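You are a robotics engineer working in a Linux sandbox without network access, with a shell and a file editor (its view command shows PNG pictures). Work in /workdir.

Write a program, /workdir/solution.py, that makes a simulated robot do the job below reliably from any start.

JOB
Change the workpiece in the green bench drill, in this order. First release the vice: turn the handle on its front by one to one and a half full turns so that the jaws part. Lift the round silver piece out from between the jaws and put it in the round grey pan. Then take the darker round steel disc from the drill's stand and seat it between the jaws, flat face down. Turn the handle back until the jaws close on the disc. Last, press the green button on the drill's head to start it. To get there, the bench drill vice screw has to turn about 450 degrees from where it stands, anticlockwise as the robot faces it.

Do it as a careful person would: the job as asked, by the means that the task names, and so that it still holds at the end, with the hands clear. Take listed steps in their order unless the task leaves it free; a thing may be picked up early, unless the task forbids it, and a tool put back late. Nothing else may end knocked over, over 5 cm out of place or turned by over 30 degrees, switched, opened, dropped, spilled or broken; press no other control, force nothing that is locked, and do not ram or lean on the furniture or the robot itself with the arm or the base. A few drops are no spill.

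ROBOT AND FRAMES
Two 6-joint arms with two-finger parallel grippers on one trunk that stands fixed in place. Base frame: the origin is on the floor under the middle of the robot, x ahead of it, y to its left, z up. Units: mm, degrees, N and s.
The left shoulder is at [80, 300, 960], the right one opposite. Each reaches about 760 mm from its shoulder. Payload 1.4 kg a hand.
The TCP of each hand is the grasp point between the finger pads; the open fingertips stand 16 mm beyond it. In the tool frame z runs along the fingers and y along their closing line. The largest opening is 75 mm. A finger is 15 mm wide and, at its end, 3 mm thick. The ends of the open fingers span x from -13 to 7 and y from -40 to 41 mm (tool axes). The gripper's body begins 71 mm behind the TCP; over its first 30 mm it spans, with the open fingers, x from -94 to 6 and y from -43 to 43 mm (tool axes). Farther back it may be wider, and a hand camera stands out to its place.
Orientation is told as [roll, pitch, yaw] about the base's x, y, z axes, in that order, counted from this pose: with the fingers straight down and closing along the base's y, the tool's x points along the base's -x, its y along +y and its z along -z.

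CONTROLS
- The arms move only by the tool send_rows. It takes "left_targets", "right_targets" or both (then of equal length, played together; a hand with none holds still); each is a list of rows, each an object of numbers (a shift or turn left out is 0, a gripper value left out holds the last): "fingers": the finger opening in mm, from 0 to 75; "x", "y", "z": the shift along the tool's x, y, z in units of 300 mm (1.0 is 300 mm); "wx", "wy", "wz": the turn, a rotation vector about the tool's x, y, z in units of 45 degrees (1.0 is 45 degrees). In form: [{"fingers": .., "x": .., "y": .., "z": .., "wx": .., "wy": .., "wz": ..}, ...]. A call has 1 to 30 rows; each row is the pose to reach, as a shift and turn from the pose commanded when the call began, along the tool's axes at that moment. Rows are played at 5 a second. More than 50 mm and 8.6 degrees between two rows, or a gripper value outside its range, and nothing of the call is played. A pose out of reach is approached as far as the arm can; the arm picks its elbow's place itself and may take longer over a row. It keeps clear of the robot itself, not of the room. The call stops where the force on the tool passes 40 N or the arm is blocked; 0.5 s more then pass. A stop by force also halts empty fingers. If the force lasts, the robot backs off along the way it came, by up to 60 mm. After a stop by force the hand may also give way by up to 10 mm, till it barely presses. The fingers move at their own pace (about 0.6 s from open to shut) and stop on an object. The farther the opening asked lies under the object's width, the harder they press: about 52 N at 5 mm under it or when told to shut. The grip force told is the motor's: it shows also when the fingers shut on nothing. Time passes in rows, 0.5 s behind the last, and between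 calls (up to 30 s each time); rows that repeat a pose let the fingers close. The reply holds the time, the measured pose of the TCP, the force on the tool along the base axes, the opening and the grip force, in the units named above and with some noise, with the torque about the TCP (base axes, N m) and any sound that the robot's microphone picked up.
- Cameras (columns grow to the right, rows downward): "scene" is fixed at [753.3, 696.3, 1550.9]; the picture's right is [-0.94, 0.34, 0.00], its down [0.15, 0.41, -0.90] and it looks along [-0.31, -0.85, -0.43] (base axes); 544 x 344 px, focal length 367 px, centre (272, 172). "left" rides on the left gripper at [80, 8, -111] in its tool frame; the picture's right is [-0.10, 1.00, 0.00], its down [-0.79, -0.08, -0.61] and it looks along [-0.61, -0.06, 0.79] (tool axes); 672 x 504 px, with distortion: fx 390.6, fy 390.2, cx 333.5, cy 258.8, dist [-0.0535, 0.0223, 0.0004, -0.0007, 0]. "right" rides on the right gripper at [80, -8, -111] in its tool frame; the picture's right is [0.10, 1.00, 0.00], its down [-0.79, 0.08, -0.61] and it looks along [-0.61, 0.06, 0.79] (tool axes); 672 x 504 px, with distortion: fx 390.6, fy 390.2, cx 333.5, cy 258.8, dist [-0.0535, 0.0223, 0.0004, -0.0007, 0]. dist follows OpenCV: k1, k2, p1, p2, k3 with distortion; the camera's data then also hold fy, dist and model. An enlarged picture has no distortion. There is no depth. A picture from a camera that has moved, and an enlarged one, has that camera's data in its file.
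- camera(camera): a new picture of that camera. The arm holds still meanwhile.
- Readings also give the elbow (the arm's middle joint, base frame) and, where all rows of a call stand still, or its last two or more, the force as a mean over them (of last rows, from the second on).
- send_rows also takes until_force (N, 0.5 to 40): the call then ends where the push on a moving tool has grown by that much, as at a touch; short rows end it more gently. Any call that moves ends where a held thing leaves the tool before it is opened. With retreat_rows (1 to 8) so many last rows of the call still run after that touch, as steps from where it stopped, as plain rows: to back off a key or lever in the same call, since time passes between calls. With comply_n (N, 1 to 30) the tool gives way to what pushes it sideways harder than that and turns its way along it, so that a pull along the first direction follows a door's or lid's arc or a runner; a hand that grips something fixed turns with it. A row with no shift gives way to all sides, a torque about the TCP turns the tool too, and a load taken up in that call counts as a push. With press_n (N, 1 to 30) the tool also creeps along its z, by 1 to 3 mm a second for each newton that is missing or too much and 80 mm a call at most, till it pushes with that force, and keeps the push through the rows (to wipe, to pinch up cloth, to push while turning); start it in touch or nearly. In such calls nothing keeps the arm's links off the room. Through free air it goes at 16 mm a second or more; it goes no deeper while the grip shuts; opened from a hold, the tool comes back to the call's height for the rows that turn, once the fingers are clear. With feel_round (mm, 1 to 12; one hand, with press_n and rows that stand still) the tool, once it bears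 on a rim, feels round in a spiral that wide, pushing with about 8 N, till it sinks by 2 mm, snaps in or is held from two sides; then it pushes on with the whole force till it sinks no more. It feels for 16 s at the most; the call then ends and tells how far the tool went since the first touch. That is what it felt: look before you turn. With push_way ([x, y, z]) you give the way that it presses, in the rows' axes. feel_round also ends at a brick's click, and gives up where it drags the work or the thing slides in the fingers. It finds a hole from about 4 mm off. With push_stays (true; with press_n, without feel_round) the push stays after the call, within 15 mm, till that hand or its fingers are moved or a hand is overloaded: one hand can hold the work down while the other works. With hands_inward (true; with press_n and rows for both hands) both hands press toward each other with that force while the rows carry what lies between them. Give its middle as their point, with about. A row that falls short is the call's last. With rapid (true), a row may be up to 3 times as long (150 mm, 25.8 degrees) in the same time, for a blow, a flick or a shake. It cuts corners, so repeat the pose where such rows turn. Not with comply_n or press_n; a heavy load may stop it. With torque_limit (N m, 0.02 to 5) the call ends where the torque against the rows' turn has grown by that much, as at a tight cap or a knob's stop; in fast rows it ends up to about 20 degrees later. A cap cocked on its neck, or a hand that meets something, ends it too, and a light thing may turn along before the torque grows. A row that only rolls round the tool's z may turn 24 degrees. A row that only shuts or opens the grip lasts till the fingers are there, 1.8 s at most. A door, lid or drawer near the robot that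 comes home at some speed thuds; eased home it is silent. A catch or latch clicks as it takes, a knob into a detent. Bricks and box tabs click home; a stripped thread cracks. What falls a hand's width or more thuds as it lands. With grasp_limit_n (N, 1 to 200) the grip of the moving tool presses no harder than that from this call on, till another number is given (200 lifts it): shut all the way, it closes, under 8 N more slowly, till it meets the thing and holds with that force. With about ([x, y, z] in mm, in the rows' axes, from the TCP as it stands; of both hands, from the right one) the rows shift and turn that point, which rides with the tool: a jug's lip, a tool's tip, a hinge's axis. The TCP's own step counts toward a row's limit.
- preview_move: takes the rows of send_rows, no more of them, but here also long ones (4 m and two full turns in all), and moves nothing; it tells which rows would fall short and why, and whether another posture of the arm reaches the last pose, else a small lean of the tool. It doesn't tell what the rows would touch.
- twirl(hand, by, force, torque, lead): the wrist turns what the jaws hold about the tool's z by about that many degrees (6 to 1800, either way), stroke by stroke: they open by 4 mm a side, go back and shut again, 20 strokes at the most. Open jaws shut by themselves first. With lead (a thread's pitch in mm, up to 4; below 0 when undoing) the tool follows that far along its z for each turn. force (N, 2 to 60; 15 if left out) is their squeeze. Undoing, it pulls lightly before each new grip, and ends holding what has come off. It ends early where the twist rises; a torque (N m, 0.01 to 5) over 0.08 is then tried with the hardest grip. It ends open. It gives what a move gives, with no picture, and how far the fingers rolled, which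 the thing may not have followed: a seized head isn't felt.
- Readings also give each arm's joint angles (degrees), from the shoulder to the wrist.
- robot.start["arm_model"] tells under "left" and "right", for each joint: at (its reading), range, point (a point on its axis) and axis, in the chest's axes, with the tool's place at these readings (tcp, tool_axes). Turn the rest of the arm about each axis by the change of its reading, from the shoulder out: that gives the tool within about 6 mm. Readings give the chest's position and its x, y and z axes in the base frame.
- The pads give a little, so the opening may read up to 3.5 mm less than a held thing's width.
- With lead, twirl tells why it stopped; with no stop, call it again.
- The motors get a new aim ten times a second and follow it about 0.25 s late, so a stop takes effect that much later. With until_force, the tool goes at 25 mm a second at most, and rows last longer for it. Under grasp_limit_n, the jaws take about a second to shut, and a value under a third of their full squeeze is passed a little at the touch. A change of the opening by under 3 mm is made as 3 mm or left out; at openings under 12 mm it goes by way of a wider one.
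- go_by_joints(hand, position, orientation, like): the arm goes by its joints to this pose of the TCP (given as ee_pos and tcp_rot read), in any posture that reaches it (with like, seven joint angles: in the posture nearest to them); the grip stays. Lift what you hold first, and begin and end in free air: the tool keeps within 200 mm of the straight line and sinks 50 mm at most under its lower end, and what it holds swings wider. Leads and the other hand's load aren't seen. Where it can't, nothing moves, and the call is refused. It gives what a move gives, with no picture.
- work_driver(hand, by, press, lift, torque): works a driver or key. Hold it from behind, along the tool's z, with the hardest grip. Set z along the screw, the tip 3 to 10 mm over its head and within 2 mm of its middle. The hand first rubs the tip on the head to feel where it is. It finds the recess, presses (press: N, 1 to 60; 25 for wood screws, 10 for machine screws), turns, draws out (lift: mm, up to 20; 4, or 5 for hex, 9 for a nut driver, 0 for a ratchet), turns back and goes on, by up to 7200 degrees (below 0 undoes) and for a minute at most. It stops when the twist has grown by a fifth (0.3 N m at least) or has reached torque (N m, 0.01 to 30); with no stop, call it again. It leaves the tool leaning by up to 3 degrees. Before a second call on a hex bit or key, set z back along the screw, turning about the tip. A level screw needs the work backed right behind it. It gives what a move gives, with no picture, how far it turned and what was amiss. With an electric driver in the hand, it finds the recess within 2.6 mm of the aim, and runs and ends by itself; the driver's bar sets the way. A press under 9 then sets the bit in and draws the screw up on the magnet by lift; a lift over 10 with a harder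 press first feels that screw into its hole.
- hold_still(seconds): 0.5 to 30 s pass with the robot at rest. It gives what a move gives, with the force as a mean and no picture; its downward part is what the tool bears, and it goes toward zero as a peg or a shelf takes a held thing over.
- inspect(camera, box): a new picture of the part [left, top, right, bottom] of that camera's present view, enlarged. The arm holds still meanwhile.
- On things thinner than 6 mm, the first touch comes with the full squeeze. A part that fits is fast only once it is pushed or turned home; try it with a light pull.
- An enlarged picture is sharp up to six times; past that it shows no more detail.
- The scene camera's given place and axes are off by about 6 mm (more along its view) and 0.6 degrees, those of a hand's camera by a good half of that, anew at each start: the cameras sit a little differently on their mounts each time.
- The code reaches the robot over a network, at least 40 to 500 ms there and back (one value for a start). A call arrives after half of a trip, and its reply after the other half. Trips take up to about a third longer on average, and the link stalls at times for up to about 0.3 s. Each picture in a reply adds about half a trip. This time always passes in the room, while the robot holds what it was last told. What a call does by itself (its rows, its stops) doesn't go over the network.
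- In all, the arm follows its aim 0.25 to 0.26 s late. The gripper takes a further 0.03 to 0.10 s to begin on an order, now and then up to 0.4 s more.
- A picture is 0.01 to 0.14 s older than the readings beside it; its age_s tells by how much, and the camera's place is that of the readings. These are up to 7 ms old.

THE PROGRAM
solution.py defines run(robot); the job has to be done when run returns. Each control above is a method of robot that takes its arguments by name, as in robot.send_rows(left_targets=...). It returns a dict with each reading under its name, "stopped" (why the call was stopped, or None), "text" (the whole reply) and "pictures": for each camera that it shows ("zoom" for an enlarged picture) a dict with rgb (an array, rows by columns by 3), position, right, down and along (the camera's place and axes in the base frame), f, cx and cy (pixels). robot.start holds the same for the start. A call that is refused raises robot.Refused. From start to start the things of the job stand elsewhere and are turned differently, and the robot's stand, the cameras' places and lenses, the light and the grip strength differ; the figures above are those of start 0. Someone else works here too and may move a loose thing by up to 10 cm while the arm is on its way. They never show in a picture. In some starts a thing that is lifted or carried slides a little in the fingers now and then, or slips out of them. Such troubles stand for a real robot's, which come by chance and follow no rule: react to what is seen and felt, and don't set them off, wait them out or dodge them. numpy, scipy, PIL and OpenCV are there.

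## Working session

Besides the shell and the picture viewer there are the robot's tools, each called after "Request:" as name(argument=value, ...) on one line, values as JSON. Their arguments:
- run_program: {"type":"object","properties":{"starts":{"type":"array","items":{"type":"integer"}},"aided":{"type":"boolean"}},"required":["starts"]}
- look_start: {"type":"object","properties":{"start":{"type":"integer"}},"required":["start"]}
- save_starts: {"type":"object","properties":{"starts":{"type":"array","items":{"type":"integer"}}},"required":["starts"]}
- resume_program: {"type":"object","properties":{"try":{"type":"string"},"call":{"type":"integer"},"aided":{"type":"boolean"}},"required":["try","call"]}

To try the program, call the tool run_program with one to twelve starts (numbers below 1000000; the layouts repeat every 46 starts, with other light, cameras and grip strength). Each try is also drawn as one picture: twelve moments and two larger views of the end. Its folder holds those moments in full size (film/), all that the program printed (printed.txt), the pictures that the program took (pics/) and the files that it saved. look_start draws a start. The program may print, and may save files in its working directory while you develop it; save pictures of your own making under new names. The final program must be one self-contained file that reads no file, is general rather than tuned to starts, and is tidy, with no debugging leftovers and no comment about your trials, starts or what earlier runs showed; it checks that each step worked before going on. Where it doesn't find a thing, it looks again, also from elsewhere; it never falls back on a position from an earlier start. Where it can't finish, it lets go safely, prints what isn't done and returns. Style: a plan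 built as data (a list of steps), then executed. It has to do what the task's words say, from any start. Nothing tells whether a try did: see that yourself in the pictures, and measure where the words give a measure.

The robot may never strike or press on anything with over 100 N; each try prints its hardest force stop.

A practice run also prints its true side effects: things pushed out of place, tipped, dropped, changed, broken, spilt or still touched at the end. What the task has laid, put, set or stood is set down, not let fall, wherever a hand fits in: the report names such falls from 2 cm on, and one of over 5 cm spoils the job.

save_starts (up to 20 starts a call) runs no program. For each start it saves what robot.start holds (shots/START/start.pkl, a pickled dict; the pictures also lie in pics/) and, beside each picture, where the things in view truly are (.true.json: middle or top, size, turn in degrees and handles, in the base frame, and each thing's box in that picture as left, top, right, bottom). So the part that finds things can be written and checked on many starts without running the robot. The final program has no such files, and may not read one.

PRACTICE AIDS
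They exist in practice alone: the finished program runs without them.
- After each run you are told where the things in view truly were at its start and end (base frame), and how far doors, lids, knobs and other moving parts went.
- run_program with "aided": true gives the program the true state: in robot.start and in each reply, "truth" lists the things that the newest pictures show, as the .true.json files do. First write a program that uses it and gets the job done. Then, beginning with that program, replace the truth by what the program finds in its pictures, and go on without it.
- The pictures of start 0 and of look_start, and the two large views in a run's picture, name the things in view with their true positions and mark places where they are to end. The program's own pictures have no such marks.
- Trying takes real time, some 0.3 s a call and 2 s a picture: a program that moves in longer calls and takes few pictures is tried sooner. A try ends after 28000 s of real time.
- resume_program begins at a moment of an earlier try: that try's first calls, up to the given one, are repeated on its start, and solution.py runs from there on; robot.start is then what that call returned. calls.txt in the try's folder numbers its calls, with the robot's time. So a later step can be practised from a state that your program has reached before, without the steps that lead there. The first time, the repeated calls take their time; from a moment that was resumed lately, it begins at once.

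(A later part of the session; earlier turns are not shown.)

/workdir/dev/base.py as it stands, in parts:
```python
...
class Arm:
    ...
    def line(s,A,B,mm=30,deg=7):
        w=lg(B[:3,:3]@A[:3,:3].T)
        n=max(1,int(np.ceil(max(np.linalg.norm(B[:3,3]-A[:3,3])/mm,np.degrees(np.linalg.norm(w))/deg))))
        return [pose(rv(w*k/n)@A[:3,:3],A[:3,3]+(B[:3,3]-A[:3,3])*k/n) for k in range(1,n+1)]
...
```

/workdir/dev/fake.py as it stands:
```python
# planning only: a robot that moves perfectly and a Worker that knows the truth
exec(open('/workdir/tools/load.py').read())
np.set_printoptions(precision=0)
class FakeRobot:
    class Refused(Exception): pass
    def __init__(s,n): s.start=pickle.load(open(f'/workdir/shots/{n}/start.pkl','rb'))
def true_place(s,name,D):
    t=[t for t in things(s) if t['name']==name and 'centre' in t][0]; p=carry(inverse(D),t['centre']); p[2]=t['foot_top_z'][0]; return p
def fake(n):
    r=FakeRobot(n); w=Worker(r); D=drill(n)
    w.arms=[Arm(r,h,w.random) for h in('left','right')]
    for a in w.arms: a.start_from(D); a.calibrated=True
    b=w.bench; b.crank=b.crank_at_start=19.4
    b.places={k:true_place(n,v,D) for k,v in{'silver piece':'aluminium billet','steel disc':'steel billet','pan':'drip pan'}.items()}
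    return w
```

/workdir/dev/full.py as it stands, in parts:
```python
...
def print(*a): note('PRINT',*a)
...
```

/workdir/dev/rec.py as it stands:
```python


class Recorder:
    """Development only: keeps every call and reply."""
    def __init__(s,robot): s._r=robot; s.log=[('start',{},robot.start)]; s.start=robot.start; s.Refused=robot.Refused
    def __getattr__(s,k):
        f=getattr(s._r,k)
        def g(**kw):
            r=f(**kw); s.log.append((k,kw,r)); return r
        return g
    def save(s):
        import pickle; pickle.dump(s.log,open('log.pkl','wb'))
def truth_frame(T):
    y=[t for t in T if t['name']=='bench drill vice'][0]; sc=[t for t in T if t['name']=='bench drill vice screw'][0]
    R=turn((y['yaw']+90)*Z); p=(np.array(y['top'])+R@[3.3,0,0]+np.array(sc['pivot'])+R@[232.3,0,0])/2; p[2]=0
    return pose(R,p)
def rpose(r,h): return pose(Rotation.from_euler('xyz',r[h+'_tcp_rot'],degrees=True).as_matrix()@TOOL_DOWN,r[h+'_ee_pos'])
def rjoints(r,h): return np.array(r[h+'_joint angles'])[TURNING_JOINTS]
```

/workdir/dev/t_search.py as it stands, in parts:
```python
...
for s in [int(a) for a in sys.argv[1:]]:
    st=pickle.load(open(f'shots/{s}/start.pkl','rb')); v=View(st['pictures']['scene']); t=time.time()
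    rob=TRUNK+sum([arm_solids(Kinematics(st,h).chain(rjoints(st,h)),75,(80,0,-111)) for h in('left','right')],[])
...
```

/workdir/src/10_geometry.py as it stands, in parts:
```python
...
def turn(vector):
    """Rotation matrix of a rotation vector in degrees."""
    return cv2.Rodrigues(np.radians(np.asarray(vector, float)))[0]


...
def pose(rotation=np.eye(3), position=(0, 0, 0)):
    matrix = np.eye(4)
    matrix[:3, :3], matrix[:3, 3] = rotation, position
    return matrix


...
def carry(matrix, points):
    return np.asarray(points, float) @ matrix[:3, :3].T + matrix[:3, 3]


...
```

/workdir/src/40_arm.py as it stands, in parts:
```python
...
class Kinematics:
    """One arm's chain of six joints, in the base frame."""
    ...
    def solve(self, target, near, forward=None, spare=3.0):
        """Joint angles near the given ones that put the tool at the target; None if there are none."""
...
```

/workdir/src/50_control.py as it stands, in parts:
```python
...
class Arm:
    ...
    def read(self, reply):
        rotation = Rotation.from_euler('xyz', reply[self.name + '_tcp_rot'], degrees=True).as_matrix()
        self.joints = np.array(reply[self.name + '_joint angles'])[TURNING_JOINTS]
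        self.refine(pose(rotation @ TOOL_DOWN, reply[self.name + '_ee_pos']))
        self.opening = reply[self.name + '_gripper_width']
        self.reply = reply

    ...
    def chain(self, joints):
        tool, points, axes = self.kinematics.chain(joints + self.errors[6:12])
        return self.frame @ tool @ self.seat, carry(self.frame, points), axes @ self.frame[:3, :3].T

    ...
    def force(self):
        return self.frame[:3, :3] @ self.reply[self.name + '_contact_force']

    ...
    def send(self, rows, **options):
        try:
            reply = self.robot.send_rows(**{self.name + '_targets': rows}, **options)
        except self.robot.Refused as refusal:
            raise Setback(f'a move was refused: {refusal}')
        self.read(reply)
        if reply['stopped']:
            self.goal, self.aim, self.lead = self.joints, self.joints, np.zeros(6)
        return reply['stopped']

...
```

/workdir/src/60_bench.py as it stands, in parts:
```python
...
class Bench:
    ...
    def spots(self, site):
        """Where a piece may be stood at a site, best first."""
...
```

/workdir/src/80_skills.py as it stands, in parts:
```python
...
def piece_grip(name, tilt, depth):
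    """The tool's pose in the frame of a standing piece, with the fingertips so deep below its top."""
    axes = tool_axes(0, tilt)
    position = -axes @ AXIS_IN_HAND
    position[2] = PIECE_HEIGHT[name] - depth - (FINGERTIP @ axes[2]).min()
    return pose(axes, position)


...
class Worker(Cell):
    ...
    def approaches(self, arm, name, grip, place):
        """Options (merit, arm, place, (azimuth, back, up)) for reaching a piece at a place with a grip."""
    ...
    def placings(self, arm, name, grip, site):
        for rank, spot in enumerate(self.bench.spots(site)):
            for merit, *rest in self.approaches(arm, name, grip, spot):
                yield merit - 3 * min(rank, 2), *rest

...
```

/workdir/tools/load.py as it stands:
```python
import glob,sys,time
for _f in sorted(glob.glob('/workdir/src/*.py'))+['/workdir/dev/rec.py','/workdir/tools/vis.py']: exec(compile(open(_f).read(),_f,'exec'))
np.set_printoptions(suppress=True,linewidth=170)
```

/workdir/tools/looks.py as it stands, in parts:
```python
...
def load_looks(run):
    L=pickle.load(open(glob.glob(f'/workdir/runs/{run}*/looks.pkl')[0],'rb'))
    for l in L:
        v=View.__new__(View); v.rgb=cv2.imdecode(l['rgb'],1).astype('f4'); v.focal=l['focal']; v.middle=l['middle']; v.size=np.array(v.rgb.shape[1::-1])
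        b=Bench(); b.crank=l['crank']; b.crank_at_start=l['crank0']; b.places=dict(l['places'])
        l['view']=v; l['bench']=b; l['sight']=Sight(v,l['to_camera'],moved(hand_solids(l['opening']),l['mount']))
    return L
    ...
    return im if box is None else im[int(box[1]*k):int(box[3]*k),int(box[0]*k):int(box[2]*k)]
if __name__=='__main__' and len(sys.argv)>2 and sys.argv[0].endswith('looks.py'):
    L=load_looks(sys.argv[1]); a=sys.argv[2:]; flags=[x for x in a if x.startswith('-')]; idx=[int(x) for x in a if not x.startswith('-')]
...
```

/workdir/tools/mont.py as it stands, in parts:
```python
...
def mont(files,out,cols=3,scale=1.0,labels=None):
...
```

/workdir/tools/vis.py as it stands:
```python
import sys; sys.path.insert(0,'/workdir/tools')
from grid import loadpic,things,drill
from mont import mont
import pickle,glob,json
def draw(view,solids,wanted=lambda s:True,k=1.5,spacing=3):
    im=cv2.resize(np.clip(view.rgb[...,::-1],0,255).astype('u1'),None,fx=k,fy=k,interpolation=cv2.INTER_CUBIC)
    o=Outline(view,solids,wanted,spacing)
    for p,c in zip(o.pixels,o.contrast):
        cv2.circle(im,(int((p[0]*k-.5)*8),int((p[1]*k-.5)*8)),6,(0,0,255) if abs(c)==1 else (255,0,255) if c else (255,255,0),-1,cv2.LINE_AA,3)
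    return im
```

```bash
cd /workdir; cut -c1-240 runs/012_start0/trace.txt | awk '/release the vice/{f=1} f' | sed 's/array//g' | head -190
```

```text
[60] PRINT done: release the vice
[60] choose right [17.4 40.3 47.9 47.4 87.1  0.6]
[61]   follow 20 miss [-1.9 -2.  -1.4] dq [-0.1 -0.4  1.  -0.6 -0.6  0.1] F [-0.6  1.6  2.4]
[62]   follow 11 miss [-0.2  1.7  1.9] dq [ 0.   0.  -0.3 -0.  -0.3  0.2] F [-7.8 -6.  -5. ]
[63] look#9 right sup 0.43 590 nudge [ 3.3  1.1  3.   0.2  0.2 -0.1] tool [-105.8  -81.1 1031.6]
[63] search silver piece [(0.62, [-2.9, -0.9, 910.0]), (0.21, [-2.7, 9.7, 910.0]), (0.14, [-3.2, -45.0, 910.0])] true (([ -2.2,  -0.5, 910. ]), 0)
[63] choose right nd tuple str
[64]   follow 6 miss [-0.4 -0.1 -5.1] dq [-0.   0.3  0.   0.5 -0.   0.2] F [ 1.9  0.7 -1.1]
[65] fingers 58.0 -> 58.0 tool [ -49.3  -47.2 1025.6] F [ 2.   2.6 -0.7]
[66] look#10 right sup 0.41 281 nudge [-2.6 -1.6 -3.7  0.3 -0.2 -0. ] tool [ -50.   -43.2 1028.8]
[67]   follow 1 miss [0.2 0.3 0.9] dq [ 0.   0.  -0.1 -0.1  0.2  0.4] F [8.3 6.6 0.6]
[67] settle 0.95 [0.2 0.3 0.9]
[68]   follow 12 miss [ 1.1  1.5 10.3] dq [ 0.1 -0.5 -0.7  0.2  0.2  0.4] F [0.9 0.8 1.7]
[69]   follow 2 miss [-0.3 -0.5 -1. ] dq [-0.1 -0.   0.3 -0.3 -0.3 -0.1] F [-2.  -2.3  0.7]
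[69] settle 1.15 [-0.3 -0.5 -1. ]
[70]   follow 3 miss [0.9 0.2 7. ] dq [-0.1 -0.4 -0.2 -0.2 -0.2 -0.1] F [-3.4 -3.2  2.9]
[71] fingers 0.0 -> 38.9 tool [ -5.2  -4.2 941.8] F [-4.6 -2.6  2.2]
[72]   follow 9 miss [ -3.   -2.1 -24.3] dq [-0.   1.2  0.6  1.1 -0.2 -0.2] F [-0.8 -2.2 -2.7] 38.9 (([ -4.6,  -5.6, 910. ]), 4) believed [ -7.1  -3.9 916.5]
[73]   follow 9 miss [ -0.8  -0.3 -19.5] dq [-0.   1.3  0.2  1.1 -0.3 -0.3] F [ 4.9  3.6 -1.3] 38.9 (([-46.8, -44.4, 975. ]), 3) believed [-47.1 -44.4 981.3]
[74] look#11 right sup 0.34 468 nudge [ 0.2  2.1  4.1 -0.3 -0.2 -0.1] tool [ -51.5  -49.2 1006.1]
[74] in hand 0.33 77 [ 0.3 -0.   1.2 -0.  -2.3  0. ]
[74] choose right [-119.1    0.   928. ] tuple
[75]   follow 5 miss [ -0.9  -1.9 -11.5] dq [-0.   0.5  0.6  0.4  0.2 -0.1] F [ 5.3  4.7 -0.8] 38.9 (([-116.9,   -3.9,  985. ]), 4) believed [-120.5   -2.6  986.3]
[76] look#12 right sup 0.42 292 nudge [ 1.8  0.3  0.8 -0.   0.2  0.2] tool [-122.6   -7.8 1015.8]
[76] in hand 0.37 77 [ 1.1  0.  -0.3 -0.   4.2 -0. ]
[77]   follow 2 miss [-1.1  0.2 -3.1] dq [ 0.   0.1 -0.2  1.  -0.2  0.1] F [ 3.6  1.3 -3.5] 38.9 (([-117.3,    0.2,  996. ]), 1) believed [-120.6   -0.1  994.8]
[77] settle 3.29 [-1.1  0.2 -3.1]
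[78]   follow 7 miss [-0.4  1.7  2.7] dq [-0.  -0.1 -0.5  0.6 -0.6  0.2] F [-0.7 -0.8  1. ] 38.9 (([-117.1,    2.4,  939. ]), 2) believed [-119.6    1.8  936.7]
[79]   follow 1 miss [ 1.4 -0.4  1.3] dq [ 0.1 -0.  -0.3  0.4  0.7 -0.2] F [2.5 3.1 0.8] 38.9 (([-115.1,   -0.1,  937. ]), 2) believed [-117.6   -0.6  935.4]
[79] settle 1.99 [ 1.4 -0.5  1.4]
[80]   follow 3 miss [ 0.8 -0.4  1.1] dq [ 0.1 -0.1 -0.2  0.3  0.6 -0.2] F [-0.2 -0.4 -0.2] 38.9 (([-115.1,   -0.1,  930. ]), 2) believed [-118.1   -0.6  927.1]
[81] fingers 58.0 -> 57.7 tool [-121.7   -3.8  960.1] F [-0.3 -0.3  1.1]
[82]   follow 9 miss [ 1.4 -0.   6.8] dq [ 0.1 -0.2  0.3 -1.7  0.6 -0.2] F [-0.4 -0.6 -1.9]
[82] choose right [28.2 18.3 76.5 41.2 94.6  8.3]
[83]   follow 7 miss [-0.2 -1.3  3.8] dq [ 0.1 -1.3  1.6 -1.6  0.5  0. ] F [-2.2 -3.5 -3.8]
[84] look#13 right sup 0.43 502 nudge [-0.1 -1.2 -0.3  0.2  0.1  0.1] tool [-223.7  -78.7 1053.1]
[84] search silver piece [(0.26, [-114.9, 1.5, 928.0]), (0.19, [-9.6, 8.8, 910.0]), (0.03, [-98.0, -35.0, 928.0])] true (([-115.5,    0.9,  928. ]), 0)
[85]   follow 10 miss [-0.5  1.8 -1.5] dq [ 0.  -0.2  0.6 -0.7 -0.6  0.1] F [-2.   0.3 -0. ]
[86] search silver piece [(0.49, [-114.1, 1.5, 928.0]), (0.19, [-9.5, 25.5, 910.0]), (0.08, [-108.5, -32.1, 928.0])] true (([-115.5,    0.9,  928. ]), 0)
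[86] choose right [27.7 19.3 75.3 41.4 94.2  8. ]
[87]   follow 10 miss [2.7 0.7 4.3] dq [-0.1 -0.1 -0.3 -0.5  0.2 -0. ] F [-2.2 -2.6 -2.5]
[88] look#14 right sup 0.44 508 nudge [-0.4  0.2 -0.2 -0.  -0.  -0. ] tool [-216.3  -75.3 1051.6]
[88] search silver piece [(0.28, [-115.2, 1.4, 928.0]), (0.21, [-76.0, 37.1, 928.0]), (0.04, [-95.9, -33.8, 928.0])] true (([-115.5,    0.9,  928. ]), 0)
[88] choose right [20.6 46.1 37.4 52.3 89.2  2.9]
[89]   follow 4 miss [0.5 1.3 4.7] dq [ 0.1 -0.4  0.1 -0.5  0.2  0.1] F [-10.9  -9.2  -5.6]
[90] look#15 right sup 0.42 588 nudge [-1.   0.   0.6  0.2 -0.2 -0.2] tool [-115.2  -50.3 1035. ]
[90] search silver piece [(0.27, [-115.6, 1.1, 928.0]), (0.24, [-90.7, 33.3, 928.0]), (0.0, [59.9, 230.3, 770.0])] true (([-115.5,    0.9,  928. ]), 0)
[90] choose right [38.8 35.5 65.8 64.6 88.5  1.3]
[91]   follow 8 miss [-1.3  0.   1.2] dq [ 0.1  0.  -0.3  0.5 -0.1  0.2] F [5.8 5.9 2.2]
[92] look#16 right sup 0.45 150 nudge [ 1.7  0.1 -0.7 -0.   0.2  0.1] tool [-329.8  -55.2  943.1]
[92] search silver piece [(0.02, [-241.2, -93.2, 774.0])] true (([-115.5,    0.9,  928. ]), 0)
[92] choose left [20.1 43.1 52.6 67.7 88.8 -1.5]
[93]   follow 10 miss [ 2.3  0.1 -1.6] dq [-0.1  0.2 -0.  -0.6 -0.1 -0.2] F [-0.3  0.2 -0.3]
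[94]   follow 7 miss [-1.  -0.1 -0.9] dq [-0.2 -0.6  1.3 -0.8 -0.6  0. ] F [-13.7   0.8  -3.4]
[95] look#17 left sup 0.42 198 nudge [-1.4  1.5  1.  -0.  -0.3  0.2] tool [-283.6  126.7  942.9]
[95] search silver piece [(0.12, [-10.4, -217.3, 770.0]), (0.11, [-21.8, -233.3, 770.0]), (0.0, [-158.1, -53.1, 770.0])] true (([-115.5,    0.9,  928. ]), 0)
[95] choose right [ 14.3  27.1  78.3  74.4  73.4 -83.2]
[96]   follow 7 miss [ 2.   0.8 -2. ] dq [ 0.1  0.3  0.  -0.6  0.3  0.2] F [4.2 0.8 0.9]
[97]   follow 16 miss [-0.6  0.3  2.7] dq [-0.  -0.5  0.1  0.  -0.3 -0. ] F [ 2.5  1.5 -0.1]
[98] look#18 right sup 0.46 172 nudge [-0.9 -0.3 -0.4 -0.2  0.1  0.3] tool [-234.3 -211.8  944.9]
[98] search silver piece [(0.11, [-153.6, -24.0, 928.0]), (0.11, [-153.5, -39.9, 928.0]), (0.09, [-240.9, -153.0, 774.0])] true (([-115.5,    0.9,  928. ]), 0)
[98] choose left [13.5 44.6 71.1 17.8 84.  -6.3]
[99]   follow 16 miss [ 0.5  0.2 -0.7] dq [-0.1 -0.1  0.3 -0.4 -0.3 -0.3] F [1.4 1.7 1.9]
[100]   follow 10 miss [-1.6  0.3  2.4] dq [-0.  -0.8  0.9 -0.5  0.2  0.2] F [-7.5 -1.   0.3]
[101] look#19 left sup 0.34 314 nudge [-0.3  0.2  0.8 -0.2 -0.  -0.1] tool [-168.5  184.9  896.3]
[101] search silver piece [(0.61, [-110.8, -1.2, 928.0]), (0.49, [-94.8, -14.5, 928.0]), (0.42, [-80.4, -26.4, 928.0])] true (([-115.5,    0.9,  928. ]), 0)
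[101] choose left [ 27.8  29.4  59.2  45.2  79.8 -10.2]
[102]   follow 8 miss [ 1.8 -0.8 -4.9] dq [ 0.   0.8 -0.4  0.1 -0.1 -0. ] F [ 2.8 -1.  -0.1]
[103] look#20 left sup 0.4 445 nudge [ 1.5 -0.1 -1.2 -0.1  0.1 -0.1] tool [-229.2   33.9 1046.8]
[103] search silver piece [(0.44, [-114.2, 1.2, 928.0]), (0.42, [-114.6, 1.4, 928.0]), (0.42, [-115.1, 1.5, 928.0])] true (([-115.5,    0.9,  928. ]), 0)
[103] choose left [ 40.7  35.9  69.2  44.3  78.8 -18.4]
[104]   follow 12 miss [-0.6 -0.4  2.8] dq [ 0.1 -0.8  0.9 -0.7  0.2  0.1] F [ 0.5 -1.2  2.7]
[105] look#21 left sup 0.42 231 nudge [ 1.9 -1.4 -0.9 -0.1  0.4 -0.1] tool [-287.9  -69.7  937.3]
[105] search pan [(0.58, [-211.6, -126.0, 770.0]), (0.16, [-209.4, -121.4, 770.0]), (0.13, [-220.9, -123.6, 770.0])] true (([-210.7, -126.4,  770. ]), 0)
[105] choose right nd tuple str
[106]   follow 19 miss [-1.6 -1.2 -0.6] dq [ 0.1 -0.2  0.5 -0.1  0.1 -0. ] F [2.2 0.1 1.5]
[107]   follow 17 miss [ 0.2 -2.3 -1.8] dq [-0.1 -0.5  1.2 -0.4  0.  -0.2] F [3.2 3.9 0.5]
[108] fingers 58.0 -> 57.7 tool [-117.8   -2.3 1024.2] F [ 0.6  1.2 -1. ]
[109] look#22 right sup 0.42 484 nudge [-0.5  1.4  1.4 -0.1 -0.2  0.1] tool [-119.2   -2.5 1022.5]
[109] search silver piece [(0.57, [-116.9, 1.1, 928.0]), (0.54, [-117.0, 1.0, 928.0]), (0.13, [-103.4, -2.7, 928.0])] true (([-115.5,    0.9,  928. ]), 0)
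[110]   follow 1 miss [-0.5  0.1  6.2] dq [-0.  -0.  -1.2  0.7 -0.1  0.2] F [-2.7 -2.9 -2.2]
[111]   follow 1 miss [ 0.6 -0.3 -5.8] dq [-0.  -0.2  1.5 -1.   0.1  0.1] F [-8.3 -9.1 -4.7]
[112]   follow 1 miss [-0.   1.   7.6] dq [ 0.   0.3 -2.   1.  -0.1  0.2] F [-6.5 -7.6 -3.9]
[113]   follow 1 miss [ 0.7  0.7 -2.3] dq [ 0.1  0.2  0.1 -0.3  0.2  0.1] F [3.9 3.9 1.6]
[113] settle 2.52 [ 0.7  0.7 -2.3]
[114]   follow 9 miss [-0.   0.  -7.8] dq [ 0.1  1.  -0.7  0.6  0.2  0.1] F [4.3 4.7 0.4]
[115]   follow 1 miss [ 0.2  0.2 -2.7] dq [-0.1  0.2  0.2 -0.2 -0.4 -0.2] F [8.7 9.1 1.5]
[116]   follow 1 miss [ 0.1 -0.1  0.9] dq [-0.  -0.2  0.3 -0.3 -0.1  0. ] F [-0.3 -0.6 -2.1]
[116] settle 0.95 [ 0.1 -0.1  0.9]
[117] fingers 0.0 -> 38.9 tool [-120.6   -1.5  958. ] F [5.6 5.7 1.2]
[118]   follow 3 miss [-2.  -2.9 -5.1] dq [ 0.1 -0.2  1.   0.1  0.4  0.1] F [-2.3 -1.8 -3.2] 38.9 (([-116.9,   -3.9,  931. ]), 1) believed [-119.1   -2.2  932.8]
[119]   follow 7 miss [-2.4 -4.6 -0.8] dq [-0.  -1.1  1.8  0.1  0.5  0.2] F [-10.1 -11.7  -7.5] 38.9 (([-117.8,   -4.3,  996. ]), 1) believed [-119.5   -3.9  997.1]
[120] look#23 right sup 0.43 536 nudge [ 0.3 -0.3  0.2  0.1  0.  -0. ] tool [-122.6   -5.5 1026.1]
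[120] in hand 0.54 71 [ 0.8 -0.1 -0.4  0.1  3.  -0.1]
[120] choose right [-211.6 -126.   774. ] tuple
[121]   follow 14 miss [-1.6  0.5 -3.5] dq [ 0.2  0.4 -0.   0.2 -0.2 -0.2] F [ 3.3  3.8 -0.2] 38.9 (([-211.3, -127.7,  875. ]), 2) believed [-213.4 -125.8  876.4]
[122] look#24 right sup 0.34 262 nudge [ 1.5 -0.9 -1.2 -0.   0.1  0.1] tool [-215.2 -127.2  906. ]
[122] in hand 0.65 72 [ 0.4 -0.1 -0.   0.  -2.7 -0. ]
[122] search pan [] true (([-210.7, -126.4,  770. ]), 0)
[122] Traceback (most recent call last):
  File "solution.py", line 1440, in run
    try: body(spy)
         ~~~~^^^^^
  File "solution.py", line 1364, in run
    step(worker, *arguments)
    ~~~~^^^^^^^^^^^^^^^^^^^^
  File "solution.py", line 1315, in bring
    self.put(arm, stage)
    ~~~~~~~~^^^^^^^^^^^^
  File "solution.py", line 1290, in put
    raise Setback('the pan is no longer where it was')
<run_path>.Setback: the pan is no longer where it was

[122] PRINT py", line 1440, in run
    try: body(spy)
         ~~~~^^^^^
  File "solution.py", line 1364, in run
    step(worker, *arguments)
    ~~~~^^^^^^^^^^^^^^^^^^^^
  File "solution.py", line 1315, in bring
    self.put(arm, stage)
    ~~~~~~~~^^^^^^^^^^^^
  File "solution.py", line 1290, in put
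    raise Setback('the pan is no longer where it was')
<run_path>.Setback: the pan is no longer where it was

[122] real time 388.86 cpu 32.37
```

```bash
cd /workdir; python tools/looks.py 012 10 11 12 13 22 24
```

```text
(no output)
```

View /workdir/v/a.png

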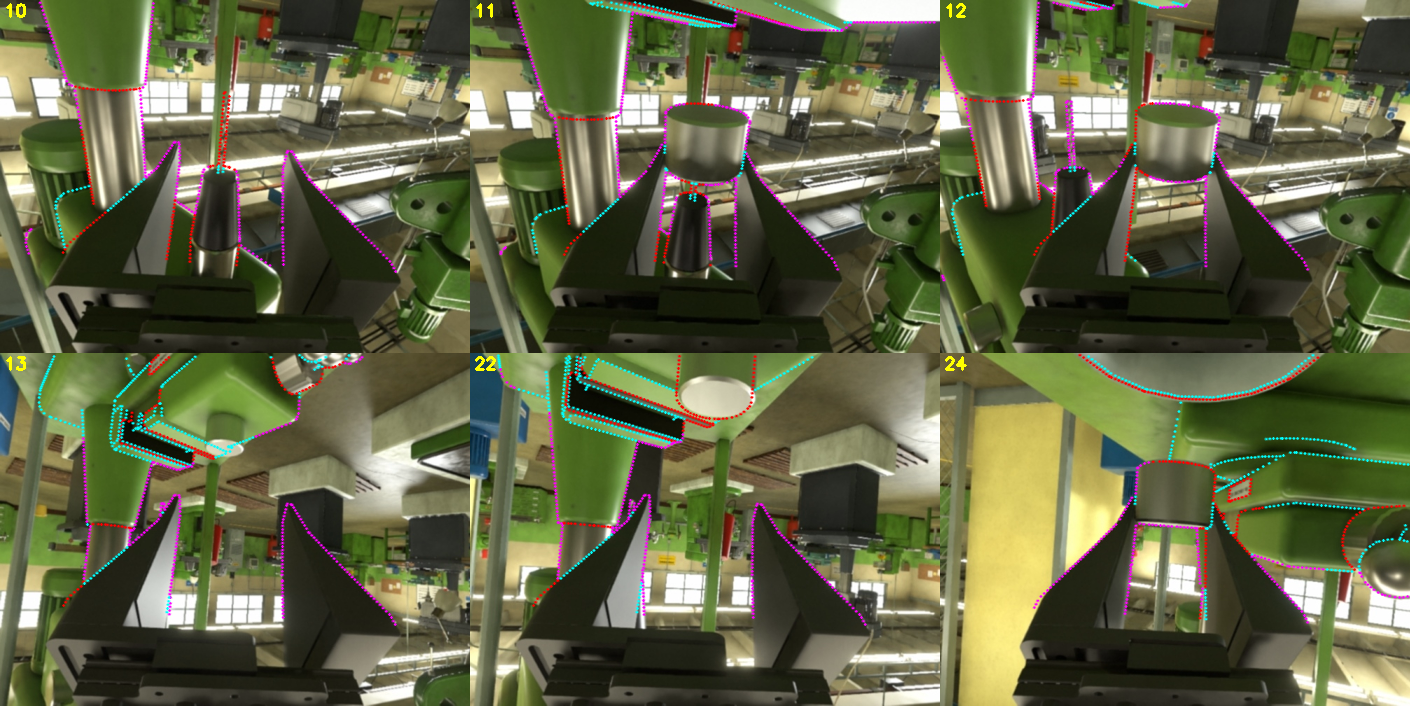

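```bash
cd /workdir; cat > dev/fric2.py <<'EOF'
exec(open('tools/load.py').read())
def grav(k,q):
    T,P,A=k.chain(q); ms=[(1.2,(P[1]+P[2])/2,1),(1.,(P[2]+P[3])/2,2),(.45,P[3],3),(.4,P[4],4),(.7,carry(T,(-44,0,-110)),5)]
    return np.array([sum(np.cross(c-P[j],[0,0,-9.81*m])@A[j]/1000 for m,c,l in ms if l>=j) for j in range(6)])
def data(run):
    log=pickle.load(open(glob.glob(f'runs/{run}*/log.pkl')[0],'rb')); s=int(glob.glob(f'runs/{run}*')[0].split('start')[1]); st=pickle.load(open(f'shots/{s}/start.pkl','rb')); out=[]
    for h in('right','left'):
        k=Kinematics(st,h); cmd=rpose(st,h); q0=k.solve(cmd,rjoints(st,h)); a0=q0
        for n,(name,kw,r) in enumerate(log,1):
            if name!='send_rows' or h+'_targets' not in kw: continue
            if r['stopped']: break
            P=[cmd@pose(turn(45*np.array([w.get(x,0) for x in('wx','wy','wz')])),300*np.array([w.get(x,0) for x in 'xyz'])) for w in kw[h+'_targets']]
            A=[a0]
            for p in P: A.append(k.solve(p,A[-1],spare=-10))
            cmd=P[-1]; q=k.solve(rpose(r,h),rjoints(r,h),spare=-10); T,Pt,Ax=k.chain(q)
            tau=np.c_[np.cross(Ax,T[:3,3]-Pt)/1000,Ax]@np.r_[r[h+'_contact_force'],r[h+'_torque']]
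            out.append(dict(n=n,h=h,A=np.array(A),q0=q0,q=q,tau=tau,g=grav(k,q),w=r[h+'_gripper_width'])); q0=q; a0=A[-1]
    return out
if __name__=='__main__':
    import matplotlib; matplotlib.use('Agg'); import matplotlib.pyplot as plt
    D=sum([data(r) for r in sys.argv[1:]],[]); D=[d for d in D if not 10<d['w']<22]
    f,ax=plt.subplots(2,6,figsize=(20,8))
    for j in range(6):
        e=np.array([d['A'][-1][j]-d['q'][j] for d in D]); mv=np.array([d['q'][j]-d['q0'][j] for d in D]); c=[{'right':'r','left':'b'}[d['h']] for d in D]
        ax[0,j].scatter([d['tau'][j] for d in D],e,c=c,s=8); ax[1,j].scatter([abs(d['g'][j]) for d in D],e,c=c,s=np.where(abs(mv)>.15,16,2))
    plt.tight_layout(); plt.savefig('v/b.png',dpi=70)
EOF
python dev/fric2.py 011 012
```

```text
Traceback (most recent call last):
  File "/workdir/dev/fric2.py", line 20, in <module>
    import matplotlib; matplotlib.use('Agg'); import matplotlib.pyplot as plt
    ^^^^^^^^^^^^^^^^^
ModuleNotFoundError: No module named 'matplotlib'
```

```bash
cd /workdir; cat > tools/plot.py <<'EOF'
import cv2,numpy as np
def scatter(x,y,c=None,s=None,w=330,h=300,title=''):
    x=np.array(x,float);y=np.array(y,float); im=np.full((h,w,3),255,'u1'); x0,x1=min(x.min(),0),max(x.max(),0)+1e-6; y0,y1=min(y.min(),0),max(y.max(),0)+1e-6
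    P=lambda a,b:(int(15+(a-x0)/(x1-x0)*(w-30)),int(h-15-(b-y0)/(y1-y0)*(h-35)))
    cv2.line(im,P(x0,0),P(x1,0),(180,)*3); cv2.line(im,P(0,y0),P(0,y1),(180,)*3); cv2.rectangle(im,(0,0),(w-1,h-1),(0,0,0))
    for i in range(len(x)): cv2.circle(im,P(x[i],y[i]),2 if s is None else int(s[i]),(0,0,0) if c is None else c[i],-1)
    cv2.putText(im,f'{title} x {x0:.1f}..{x1:.1f} y {y0:.1f}..{y1:.1f}',(4,13),0,.42,(0,0,0)); return im
EOF
python - <<'EOF'
p='/workdir/dev/fric2.py'; s=open(p).read()
s=s[:s.index("if __name__")]+'''if __name__=='__main__':
    from plot import scatter
    D=sum([data(r) for r in sys.argv[1:]],[]); D=[d for d in D if not 10<d['w']<22]; a=[];b=[]
    for j in range(6):
        e=np.array([d['A'][-1][j]-d['q'][j] for d in D]); mv=np.array([d['q'][j]-d['q0'][j] for d in D]); c=[{'right':(0,0,255),'left':(255,0,0)}[d['h']] for d in D]
        a.append(scatter([d['tau'][j] for d in D],e,c,title=f'j{j} e~tau')); b.append(scatter([abs(d['g'][j]) for d in D],e,c,np.where(abs(mv)>.15,2,1),title=f'j{j} e~|g|'))
    mont(a[:4]+b[:4]+a[4:]+b[4:],'v/b.png',4)
'''
open(p,'w').write(s)
EOF
python dev/fric2.py 011 012
```

```text
(no output)
```

View /workdir/v/b.png

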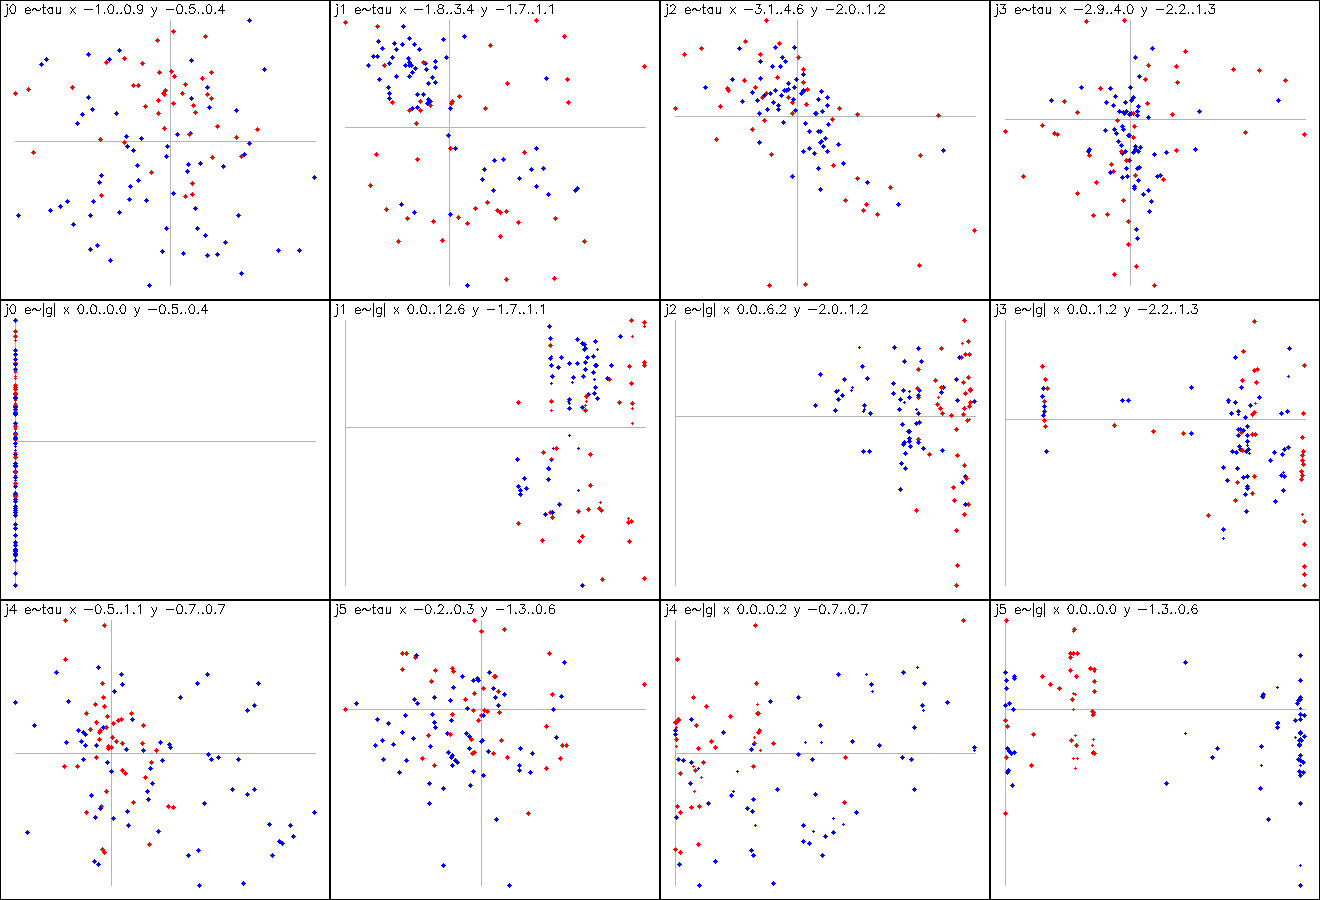

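```bash
cd /workdir; cat > dev/fric3.py <<'EOF'
__name__='x'; exec(open('dev/fric2.py').read())
np.set_printoptions(precision=2,formatter={'float':lambda x:f'{x:5.2f}'})
for d in data(sys.argv[1]):
    if d['h']==sys.argv[2] and d['n']>=int(sys.argv[3]) and d['n']<=int(sys.argv[4]):
        A=d['A']; s=slice(1,4)
        print(d['n'],len(A)-1,'q',d['q'][s].round(),'dA',(A[-1]-A[0])[s],'last',(A[-1]-A[-2])[s],'dq',(d['q']-d['q0'])[s],'e',(A[-1]-d['q'])[s],'tau',d['tau'][s])
EOF
python dev/fric3.py 012 right 60 122
```

```text
62 11 q [40.00 48.00 47.00] dA [14.53 -46.72 -12.13] last [ 0.38 -1.28 -0.30] dq [13.70 -46.53 -11.72] e [ 0.50 -0.46 -0.17] tau [ 2.04  3.17  2.63]
64 6 q [35.00 84.00 -17.00] dA [-6.80 36.79 -64.73] last [-0.73  4.59 -8.25] dq [-5.42 36.00 -64.16] e [-0.88  0.33 -0.74] tau [ 0.83  0.24  0.10]
65 1 q [35.00 84.00 -17.00] dA [ 0.00  0.00  0.00] last [ 0.00  0.00  0.00] dq [-0.09  0.16 -0.20] e [-0.79  0.17 -0.54] tau [ 0.66 -0.13 -0.10]
67 1 q [34.00 84.00 -18.00] dA [-0.40  0.66 -0.63] last [-0.40  0.66 -0.63] dq [-0.33  0.52 -0.69] e [-0.86  0.31 -0.48] tau [ 0.45 -1.77 -0.94]
68 12 q [54.00 69.00 -23.00] dA [21.10 -15.03 -5.09] last [ 0.75  0.66 -1.41] dq [19.59 -15.46 -4.98] e [ 0.65  0.74 -0.58] tau [-1.13 -0.94 -0.44]
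69 2 q [55.00 70.00 -23.00] dA [ 0.50  0.63 -0.17] last [ 0.25  0.31 -0.08] dq [ 0.47  0.97 -0.52] e [ 0.68  0.41 -0.23] tau [-0.45  0.16  0.06]
70 3 q [55.00 70.00 -24.00] dA [ 0.89  0.61 -1.49] last [ 0.30  0.19 -0.50] dq [ 0.46  0.15 -1.31] e [ 1.10  0.87 -0.42] tau [-1.80 -0.47 -0.21]
71 1 q [55.00 70.00 -25.00] dA [ 0.00  0.00  0.00] last [ 0.00  0.00  0.00] dq [ 0.04  0.17 -0.50] e [ 1.06  0.70  0.08] tau [-1.24  0.03  0.07]
72 9 q [54.00 68.00 -17.00] dA [-4.01 -3.65  6.72] last [-0.29 -0.39  0.68] dq [-1.36 -2.21  7.59] e [-1.59 -0.74 -0.78] tau [ 1.80  1.53  0.73]
73 9 q [36.00 85.00 -17.00] dA [-17.94 17.86  0.95] last [-1.86  1.45  0.42] dq [-17.93 16.66  0.85] e [-1.60  0.47 -0.68] tau [ 0.98 -0.51 -0.39]
75 5 q [29.00 92.00 -16.00] dA [-6.27  6.88 -0.50] last [-0.17  0.16 -0.01] dq [-6.73  7.39  0.07] e [-1.15 -0.04 -1.24] tau [ 0.88 -0.86 -0.53]
77 2 q [28.00 95.00 -24.00] dA [-0.67  3.37 -8.34] last [-0.25  1.59 -4.16] dq [-0.62  3.22 -7.40] e [-1.20  0.10 -2.18] tau [ 2.32  1.08  0.54]
78 7 q [34.00 101.00 -37.00] dA [ 7.42  5.89 -12.31] last [ 0.46  0.27 -0.73] dq [ 6.04  5.96 -12.85] e [ 0.18  0.03 -1.64] tau [-0.51 -0.13 -0.06]
79 1 q [35.00 101.00 -37.00] dA [ 0.15  0.47 -0.61] last [ 0.15  0.47 -0.61] dq [ 0.10  0.16 -0.21] e [ 0.23  0.35 -2.04] tau [-0.34 -1.07 -0.37]
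80 3 q [35.00 102.00 -39.00] dA [ 1.01  0.46 -1.48] last [ 0.34  0.15 -0.49] dq [ 0.92  0.67 -1.59] e [ 0.32  0.14 -1.93] tau [ 0.17  0.23  0.13]
81 1 q [35.00 102.00 -39.00] dA [ 0.00  0.00  0.00] last [ 0.00  0.00  0.00] dq [ 0.05 -0.08 -0.58] e [ 0.27  0.22 -1.35] tau [-0.49 -0.23 -0.06]
82 9 q [28.00 96.00 -27.00] dA [-8.59 -7.00 14.64] last [-0.73 -0.98  1.70] dq [-7.43 -6.19 12.58] e [-0.89 -0.58  0.72] tau [ 0.98  0.91  0.40]
83 7 q [17.00 78.00 40.00] dA [-10.48 -18.14 66.31] last [-0.65 -1.14  4.22] dq [-11.10 -17.54 66.13] e [-0.27 -1.18  0.90] tau [ 1.30  2.04  1.25]
85 10 q [27.00 94.00 59.00] dA [10.19 17.11 19.15] last [ 0.89  1.36  1.78] dq [ 9.65 15.90 19.52] e [ 0.27  0.03  0.53] tau [ 0.05  0.47  0.34]
87 11 q [19.00 75.00 41.00] dA [-8.58 -18.95 -19.13] last [-0.47 -1.17 -1.13] dq [-7.41 -18.93 -18.19] e [-0.90  0.02 -0.41] tau [ 0.89  1.53  1.05]
89 4 q [46.00 38.00 52.00] dA [27.66 -37.55 11.79] last [ 4.52 -6.28  1.87] dq [26.50 -37.54 10.86] e [ 0.26  0.01  0.52] tau [ 2.04  3.61  3.55]
91 8 q [36.00 65.00 65.00] dA [-11.32 28.73 12.73] last [-0.89  2.47  1.14] dq [-10.20 27.93 13.33] e [-0.86  0.81 -0.08] tau [-1.08 -2.47 -2.02]
93 10 q [27.00 93.00 59.00] dA [-8.55 27.68 -5.82] last [-0.60  1.97 -0.37] dq [-8.47 27.93 -5.81] e [-0.95  0.56 -0.08] tau [ 0.15  0.16  0.08]
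97 16 q [27.00 78.00 74.00] dA [ 0.28 -16.03 15.64] last [ 0.01 -0.73  0.73] dq [-0.44 -15.02 15.14] e [-0.23 -0.45  0.41] tau [ 0.02 -0.68 -0.69]
99 16 q [27.00 94.00 59.00] dA [ 0.52 15.98 -15.43] last [ 0.04  0.77 -0.74] dq [ 0.12 15.30 -15.00] e [ 0.18  0.23 -0.01] tau [-0.69 -0.91 -0.32]
107 17 q [50.00 36.00 45.00] dA [23.29 -60.26 -13.03] last [-0.26 -0.03  0.57] dq [23.22 -58.01 -14.34] e [ 0.25 -2.01  1.30] tau [ 0.03 -0.73 -1.01]
108 1 q [50.00 36.00 45.00] dA [ 0.00  0.00  0.00] last [ 0.00  0.00  0.00] dq [ 0.05 -0.00 -0.02] e [ 0.20 -2.01  1.32] tau [ 0.62  0.19 -0.15]
110 1 q [50.00 33.00 46.00] dA [ 0.42 -1.19  0.39] last [ 0.42 -1.19  0.39] dq [ 0.16 -2.20  1.21] e [ 0.46 -1.00  0.49] tau [ 1.00  1.23  1.06]
111 1 q [50.00 36.00 45.00] dA [ 0.42  1.70 -1.44] last [ 0.42  1.70 -1.44] dq [-0.07  2.48 -1.60] e [ 0.95 -1.78  0.65] tau [ 1.98  3.12  2.95]
112 1 q [51.00 33.00 47.00] dA [ 0.63 -2.45  1.91] last [ 0.63 -2.45  1.91] dq [ 0.45 -3.38  1.90] e [ 1.13 -0.85  0.66] tau [ 1.49  2.38  2.36]
113 1 q [50.00 35.00 45.00] dA [-1.14  2.73 -1.80] last [-1.14  2.73 -1.80] dq [-0.06  2.04 -1.24] e [ 0.04 -0.15  0.10] tau [-0.57 -1.16 -1.23]
114 9 q [47.00 58.00 27.00] dA [-4.58 24.24 -19.75] last [ 0.02  1.13 -1.13] dq [-3.55 23.20 -18.68] e [-0.99  0.90 -0.97] tau [-0.27 -1.35 -1.22]
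115 1 q [46.00 59.00 26.00] dA [-1.07  0.69 -0.65] last [-1.07  0.69 -0.65] dq [-0.86  0.84 -0.88] e [-1.21  0.74 -0.74] tau [-0.87 -2.89 -2.46]
116 1 q [46.00 59.00 26.00] dA [-0.20 -0.64  0.87] last [-0.20 -0.64  0.87] dq [-0.41  0.14 -0.08] e [-1.00 -0.04  0.21] tau [ 1.19  0.91  0.37]
117 1 q [46.00 59.00 26.00] dA [ 0.00  0.00  0.00] last [ 0.00  0.00  0.00] dq [-0.04 -0.16  0.41] e [-0.96  0.12 -0.20] tau [-0.73 -1.99 -1.67]
118 3 q [46.00 57.00 28.00] dA [ 0.08 -2.59  2.48] last [ 0.08 -0.78  0.77] dq [ 0.08 -1.42  2.22] e [-0.96 -1.05  0.07] tau [ 1.83  1.76  0.96]
119 7 q [49.00 36.00 46.00] dA [ 4.96 -21.09 17.04] last [ 1.27 -4.33  3.06] dq [ 3.36 -20.78 17.30] e [ 0.63 -1.36 -0.19] tau [ 3.37  4.55  3.98]
121 14 q [21.00 109.00 11.00] dA [-29.74 74.07 -35.34] last [-0.29  0.99 -0.36] dq [-27.92 72.28 -34.27] e [-1.19  0.43 -1.26] tau [-0.12 -1.37 -0.86]
```

```bash
cd /workdir; cat > dev/plan2.py <<'EOF'
exec(open('/workdir/dev/fake.py').read())
def az(o): 
    d={}
    for m,a,p,r in o: d[int(r[0])]=max(d.get(int(r[0]),0),round(m))
    return d
for n in [int(a) for a in sys.argv[1:]]:
    w=fake(n); b=w.bench; b.crank+=470; del b.places['silver piece']
    for arm in w.arms:
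        for tilt in(30,42,52,56,60):
            g=piece_grip('steel disc',tilt,13)
            print(n,arm.name,tilt,'disc',az(w.approaches(arm,'steel disc',g,b.places['steel disc'])),'deck',az(w.approaches(arm,'steel disc',g,b.spots('deck')[0])),'deck2',az(w.approaches(arm,'steel disc',g,b.spots('deck')[0]-30*X)),'pan',az(w.placings(arm,'silver piece',piece_grip('silver piece',tilt,12),'pan')))
EOF
python dev/plan2.py 19 39 | cut -c1-330
```

```text
19 left 30 disc {-105: 12, -90: 13, -75: 20, -60: 20, -45: 17, 0: 17, 15: 28, 30: 30, 45: 22, 60: 11, 90: 11} deck {} deck2 {} pan {}
19 left 42 disc {-90: 13, -75: 19, -60: 20, -45: 17, -30: 17, -15: 25, 0: 30, 15: 30, 30: 30, 45: 30, 60: 30, 75: 19} deck {} deck2 {} pan {}
19 left 52 disc {-90: 13, -75: 19, -60: 19, -45: 23, -30: 30, -15: 30, 0: 30, 15: 30, 30: 30, 45: 30, 60: 30, 75: 19} deck {} deck2 {-30: 30, -15: 30, 0: 30, 15: 30} pan {15: 6, 45: 9, 30: 10}
19 left 56 disc {-60: 11, -45: 16, -30: 30, -15: 30, 0: 30, 15: 30, 30: 30, 45: 30, 60: 30, 75: 9} deck {-15: 30, 0: 24, 15: 14} deck2 {-45: 30, -30: 30, -15: 30, 0: 30, 15: 30, 30: 30} pan {15: 7, 30: 8, 45: 9}
19 left 60 disc {-60: 11, -30: 28, -15: 30, 0: 30, 15: 30, 30: 30, 45: 30, 60: 30, 75: 8} deck {-30: 30, -15: 30, 0: 18} deck2 {-45: 30, -30: 30, -15: 30, 0: 30, 15: 30, 30: 30} pan {45: 10, 30: 5, 15: 6}
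19 right 30 disc {0: 17, 15: 28, 30: 30, 45: 22, 60: 11, 90: 13, 105: 18, 120: 20} deck {} deck2 {} pan {}
19 right 42 disc {0: 30, 15: 30, 30: 30, 45: 30, 60: 30, 75: 19, 90: 15, 105: 18, 120: 12} deck {} deck2 {} pan {75: 12, 90: 5, 45: 4, 60: 8}
19 right 52 disc {0: 30, 15: 30, 30: 30, 45: 30, 60: 28, 75: 14, 90: 14, 105: 14} deck {} deck2 {45: 30, 60: 30} pan {75: 21, 60: 16, 90: 15, 15: 6, 45: 9, 105: 10, 30: 10}
19 right 56 disc {0: 30, 15: 30, 30: 30, 45: 30, 60: 28} deck {45: 30} deck2 {30: 30, 45: 30, 60: 30, 75: 30} pan {75: 17, 60: 14, 90: 14, 105: 10, 15: 7, 30: 8, 45: 9}
19 right 60 disc {0: 30, 15: 30, 30: 30, 45: 30, 60: 27} deck {30: 30, 45: 30, 60: 30} deck2 {15: 30, 30: 30, 45: 30, 60: 30, 75: 30} pan {}
39 left 30 disc {0: 18, 15: 24, 30: 30, 45: 30, 60: 30, 75: 27, 90: 11} deck {} deck2 {} pan {}
39 left 42 disc {-15: 30, 0: 30, 15: 30, 30: 30, 45: 30, 60: 30, 75: 26, 90: 20, 105: 24} deck {} deck2 {} pan {45: 16, 60: 14, 75: 22, 30: 8}
39 left 52 disc {-15: 30, 0: 30, 15: 30, 30: 30, 45: 29, 60: 15, 75: 15, 90: 13, 105: 14} deck {} deck2 {30: 30} pan {60: 20, 75: 26, 15: 8, 30: 14, 45: 12, 90: 7}
39 left 56 disc {-15: 30, 0: 30, 15: 30, 30: 30, 45: 29} deck {} deck2 {15: 30, 30: 30, 45: 30} pan {60: 18, 75: 19, 15: 8, 30: 13, 45: 16, 0: 8, 90: 4}
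39 left 60 disc {-15: 30, 0: 30, 15: 30, 30: 30, 45: 27} deck {30: 20, 45: 30} deck2 {0: 30, 15: 30, 30: 30, 45: 30, 60: 30} pan {}
39 right 30 disc {} deck {} deck2 {} pan {60: 4, 75: 6}
39 right 42 disc {} deck {60: 30, 75: 30, 90: 30} deck2 {60: 30, 75: 30, 90: 30, 105: 30} pan {45: 16, 60: 14, 75: 22, 90: 16, 30: 8, 105: 4}
39 right 52 disc {} deck {45: 30, 60: 30, 75: 30, 90: 30, 105: 15} deck2 {45: 30, 60: 30, 75: 30, 90: 30, 105: 30, 120: 9} pan {60: 20, 75: 24, 90: 24, 15: 8, 30: 14, 45: 12, 105: 14, 120: 11}
39 right 56 disc {} deck {30: 30, 45: 30, 60: 30, 75: 30, 90: 30, 105: 22} deck2 {30: 30, 45: 30, 60: 30, 75: 30, 90: 30, 105: 30, 120: 18} pan {60: 17, 75: 17, 90: 17, 105: 14, 15: 8, 30: 13, 45: 14, 120: 10, 135: 7}
39 right 60 disc {} deck {30: 30, 45: 30, 60: 30, 75: 30, 90: 30, 105: 30, 120: 11} deck2 {30: 30, 45: 30, 60: 30, 75: 30, 90: 30, 105: 30, 120: 25} pan {}
```

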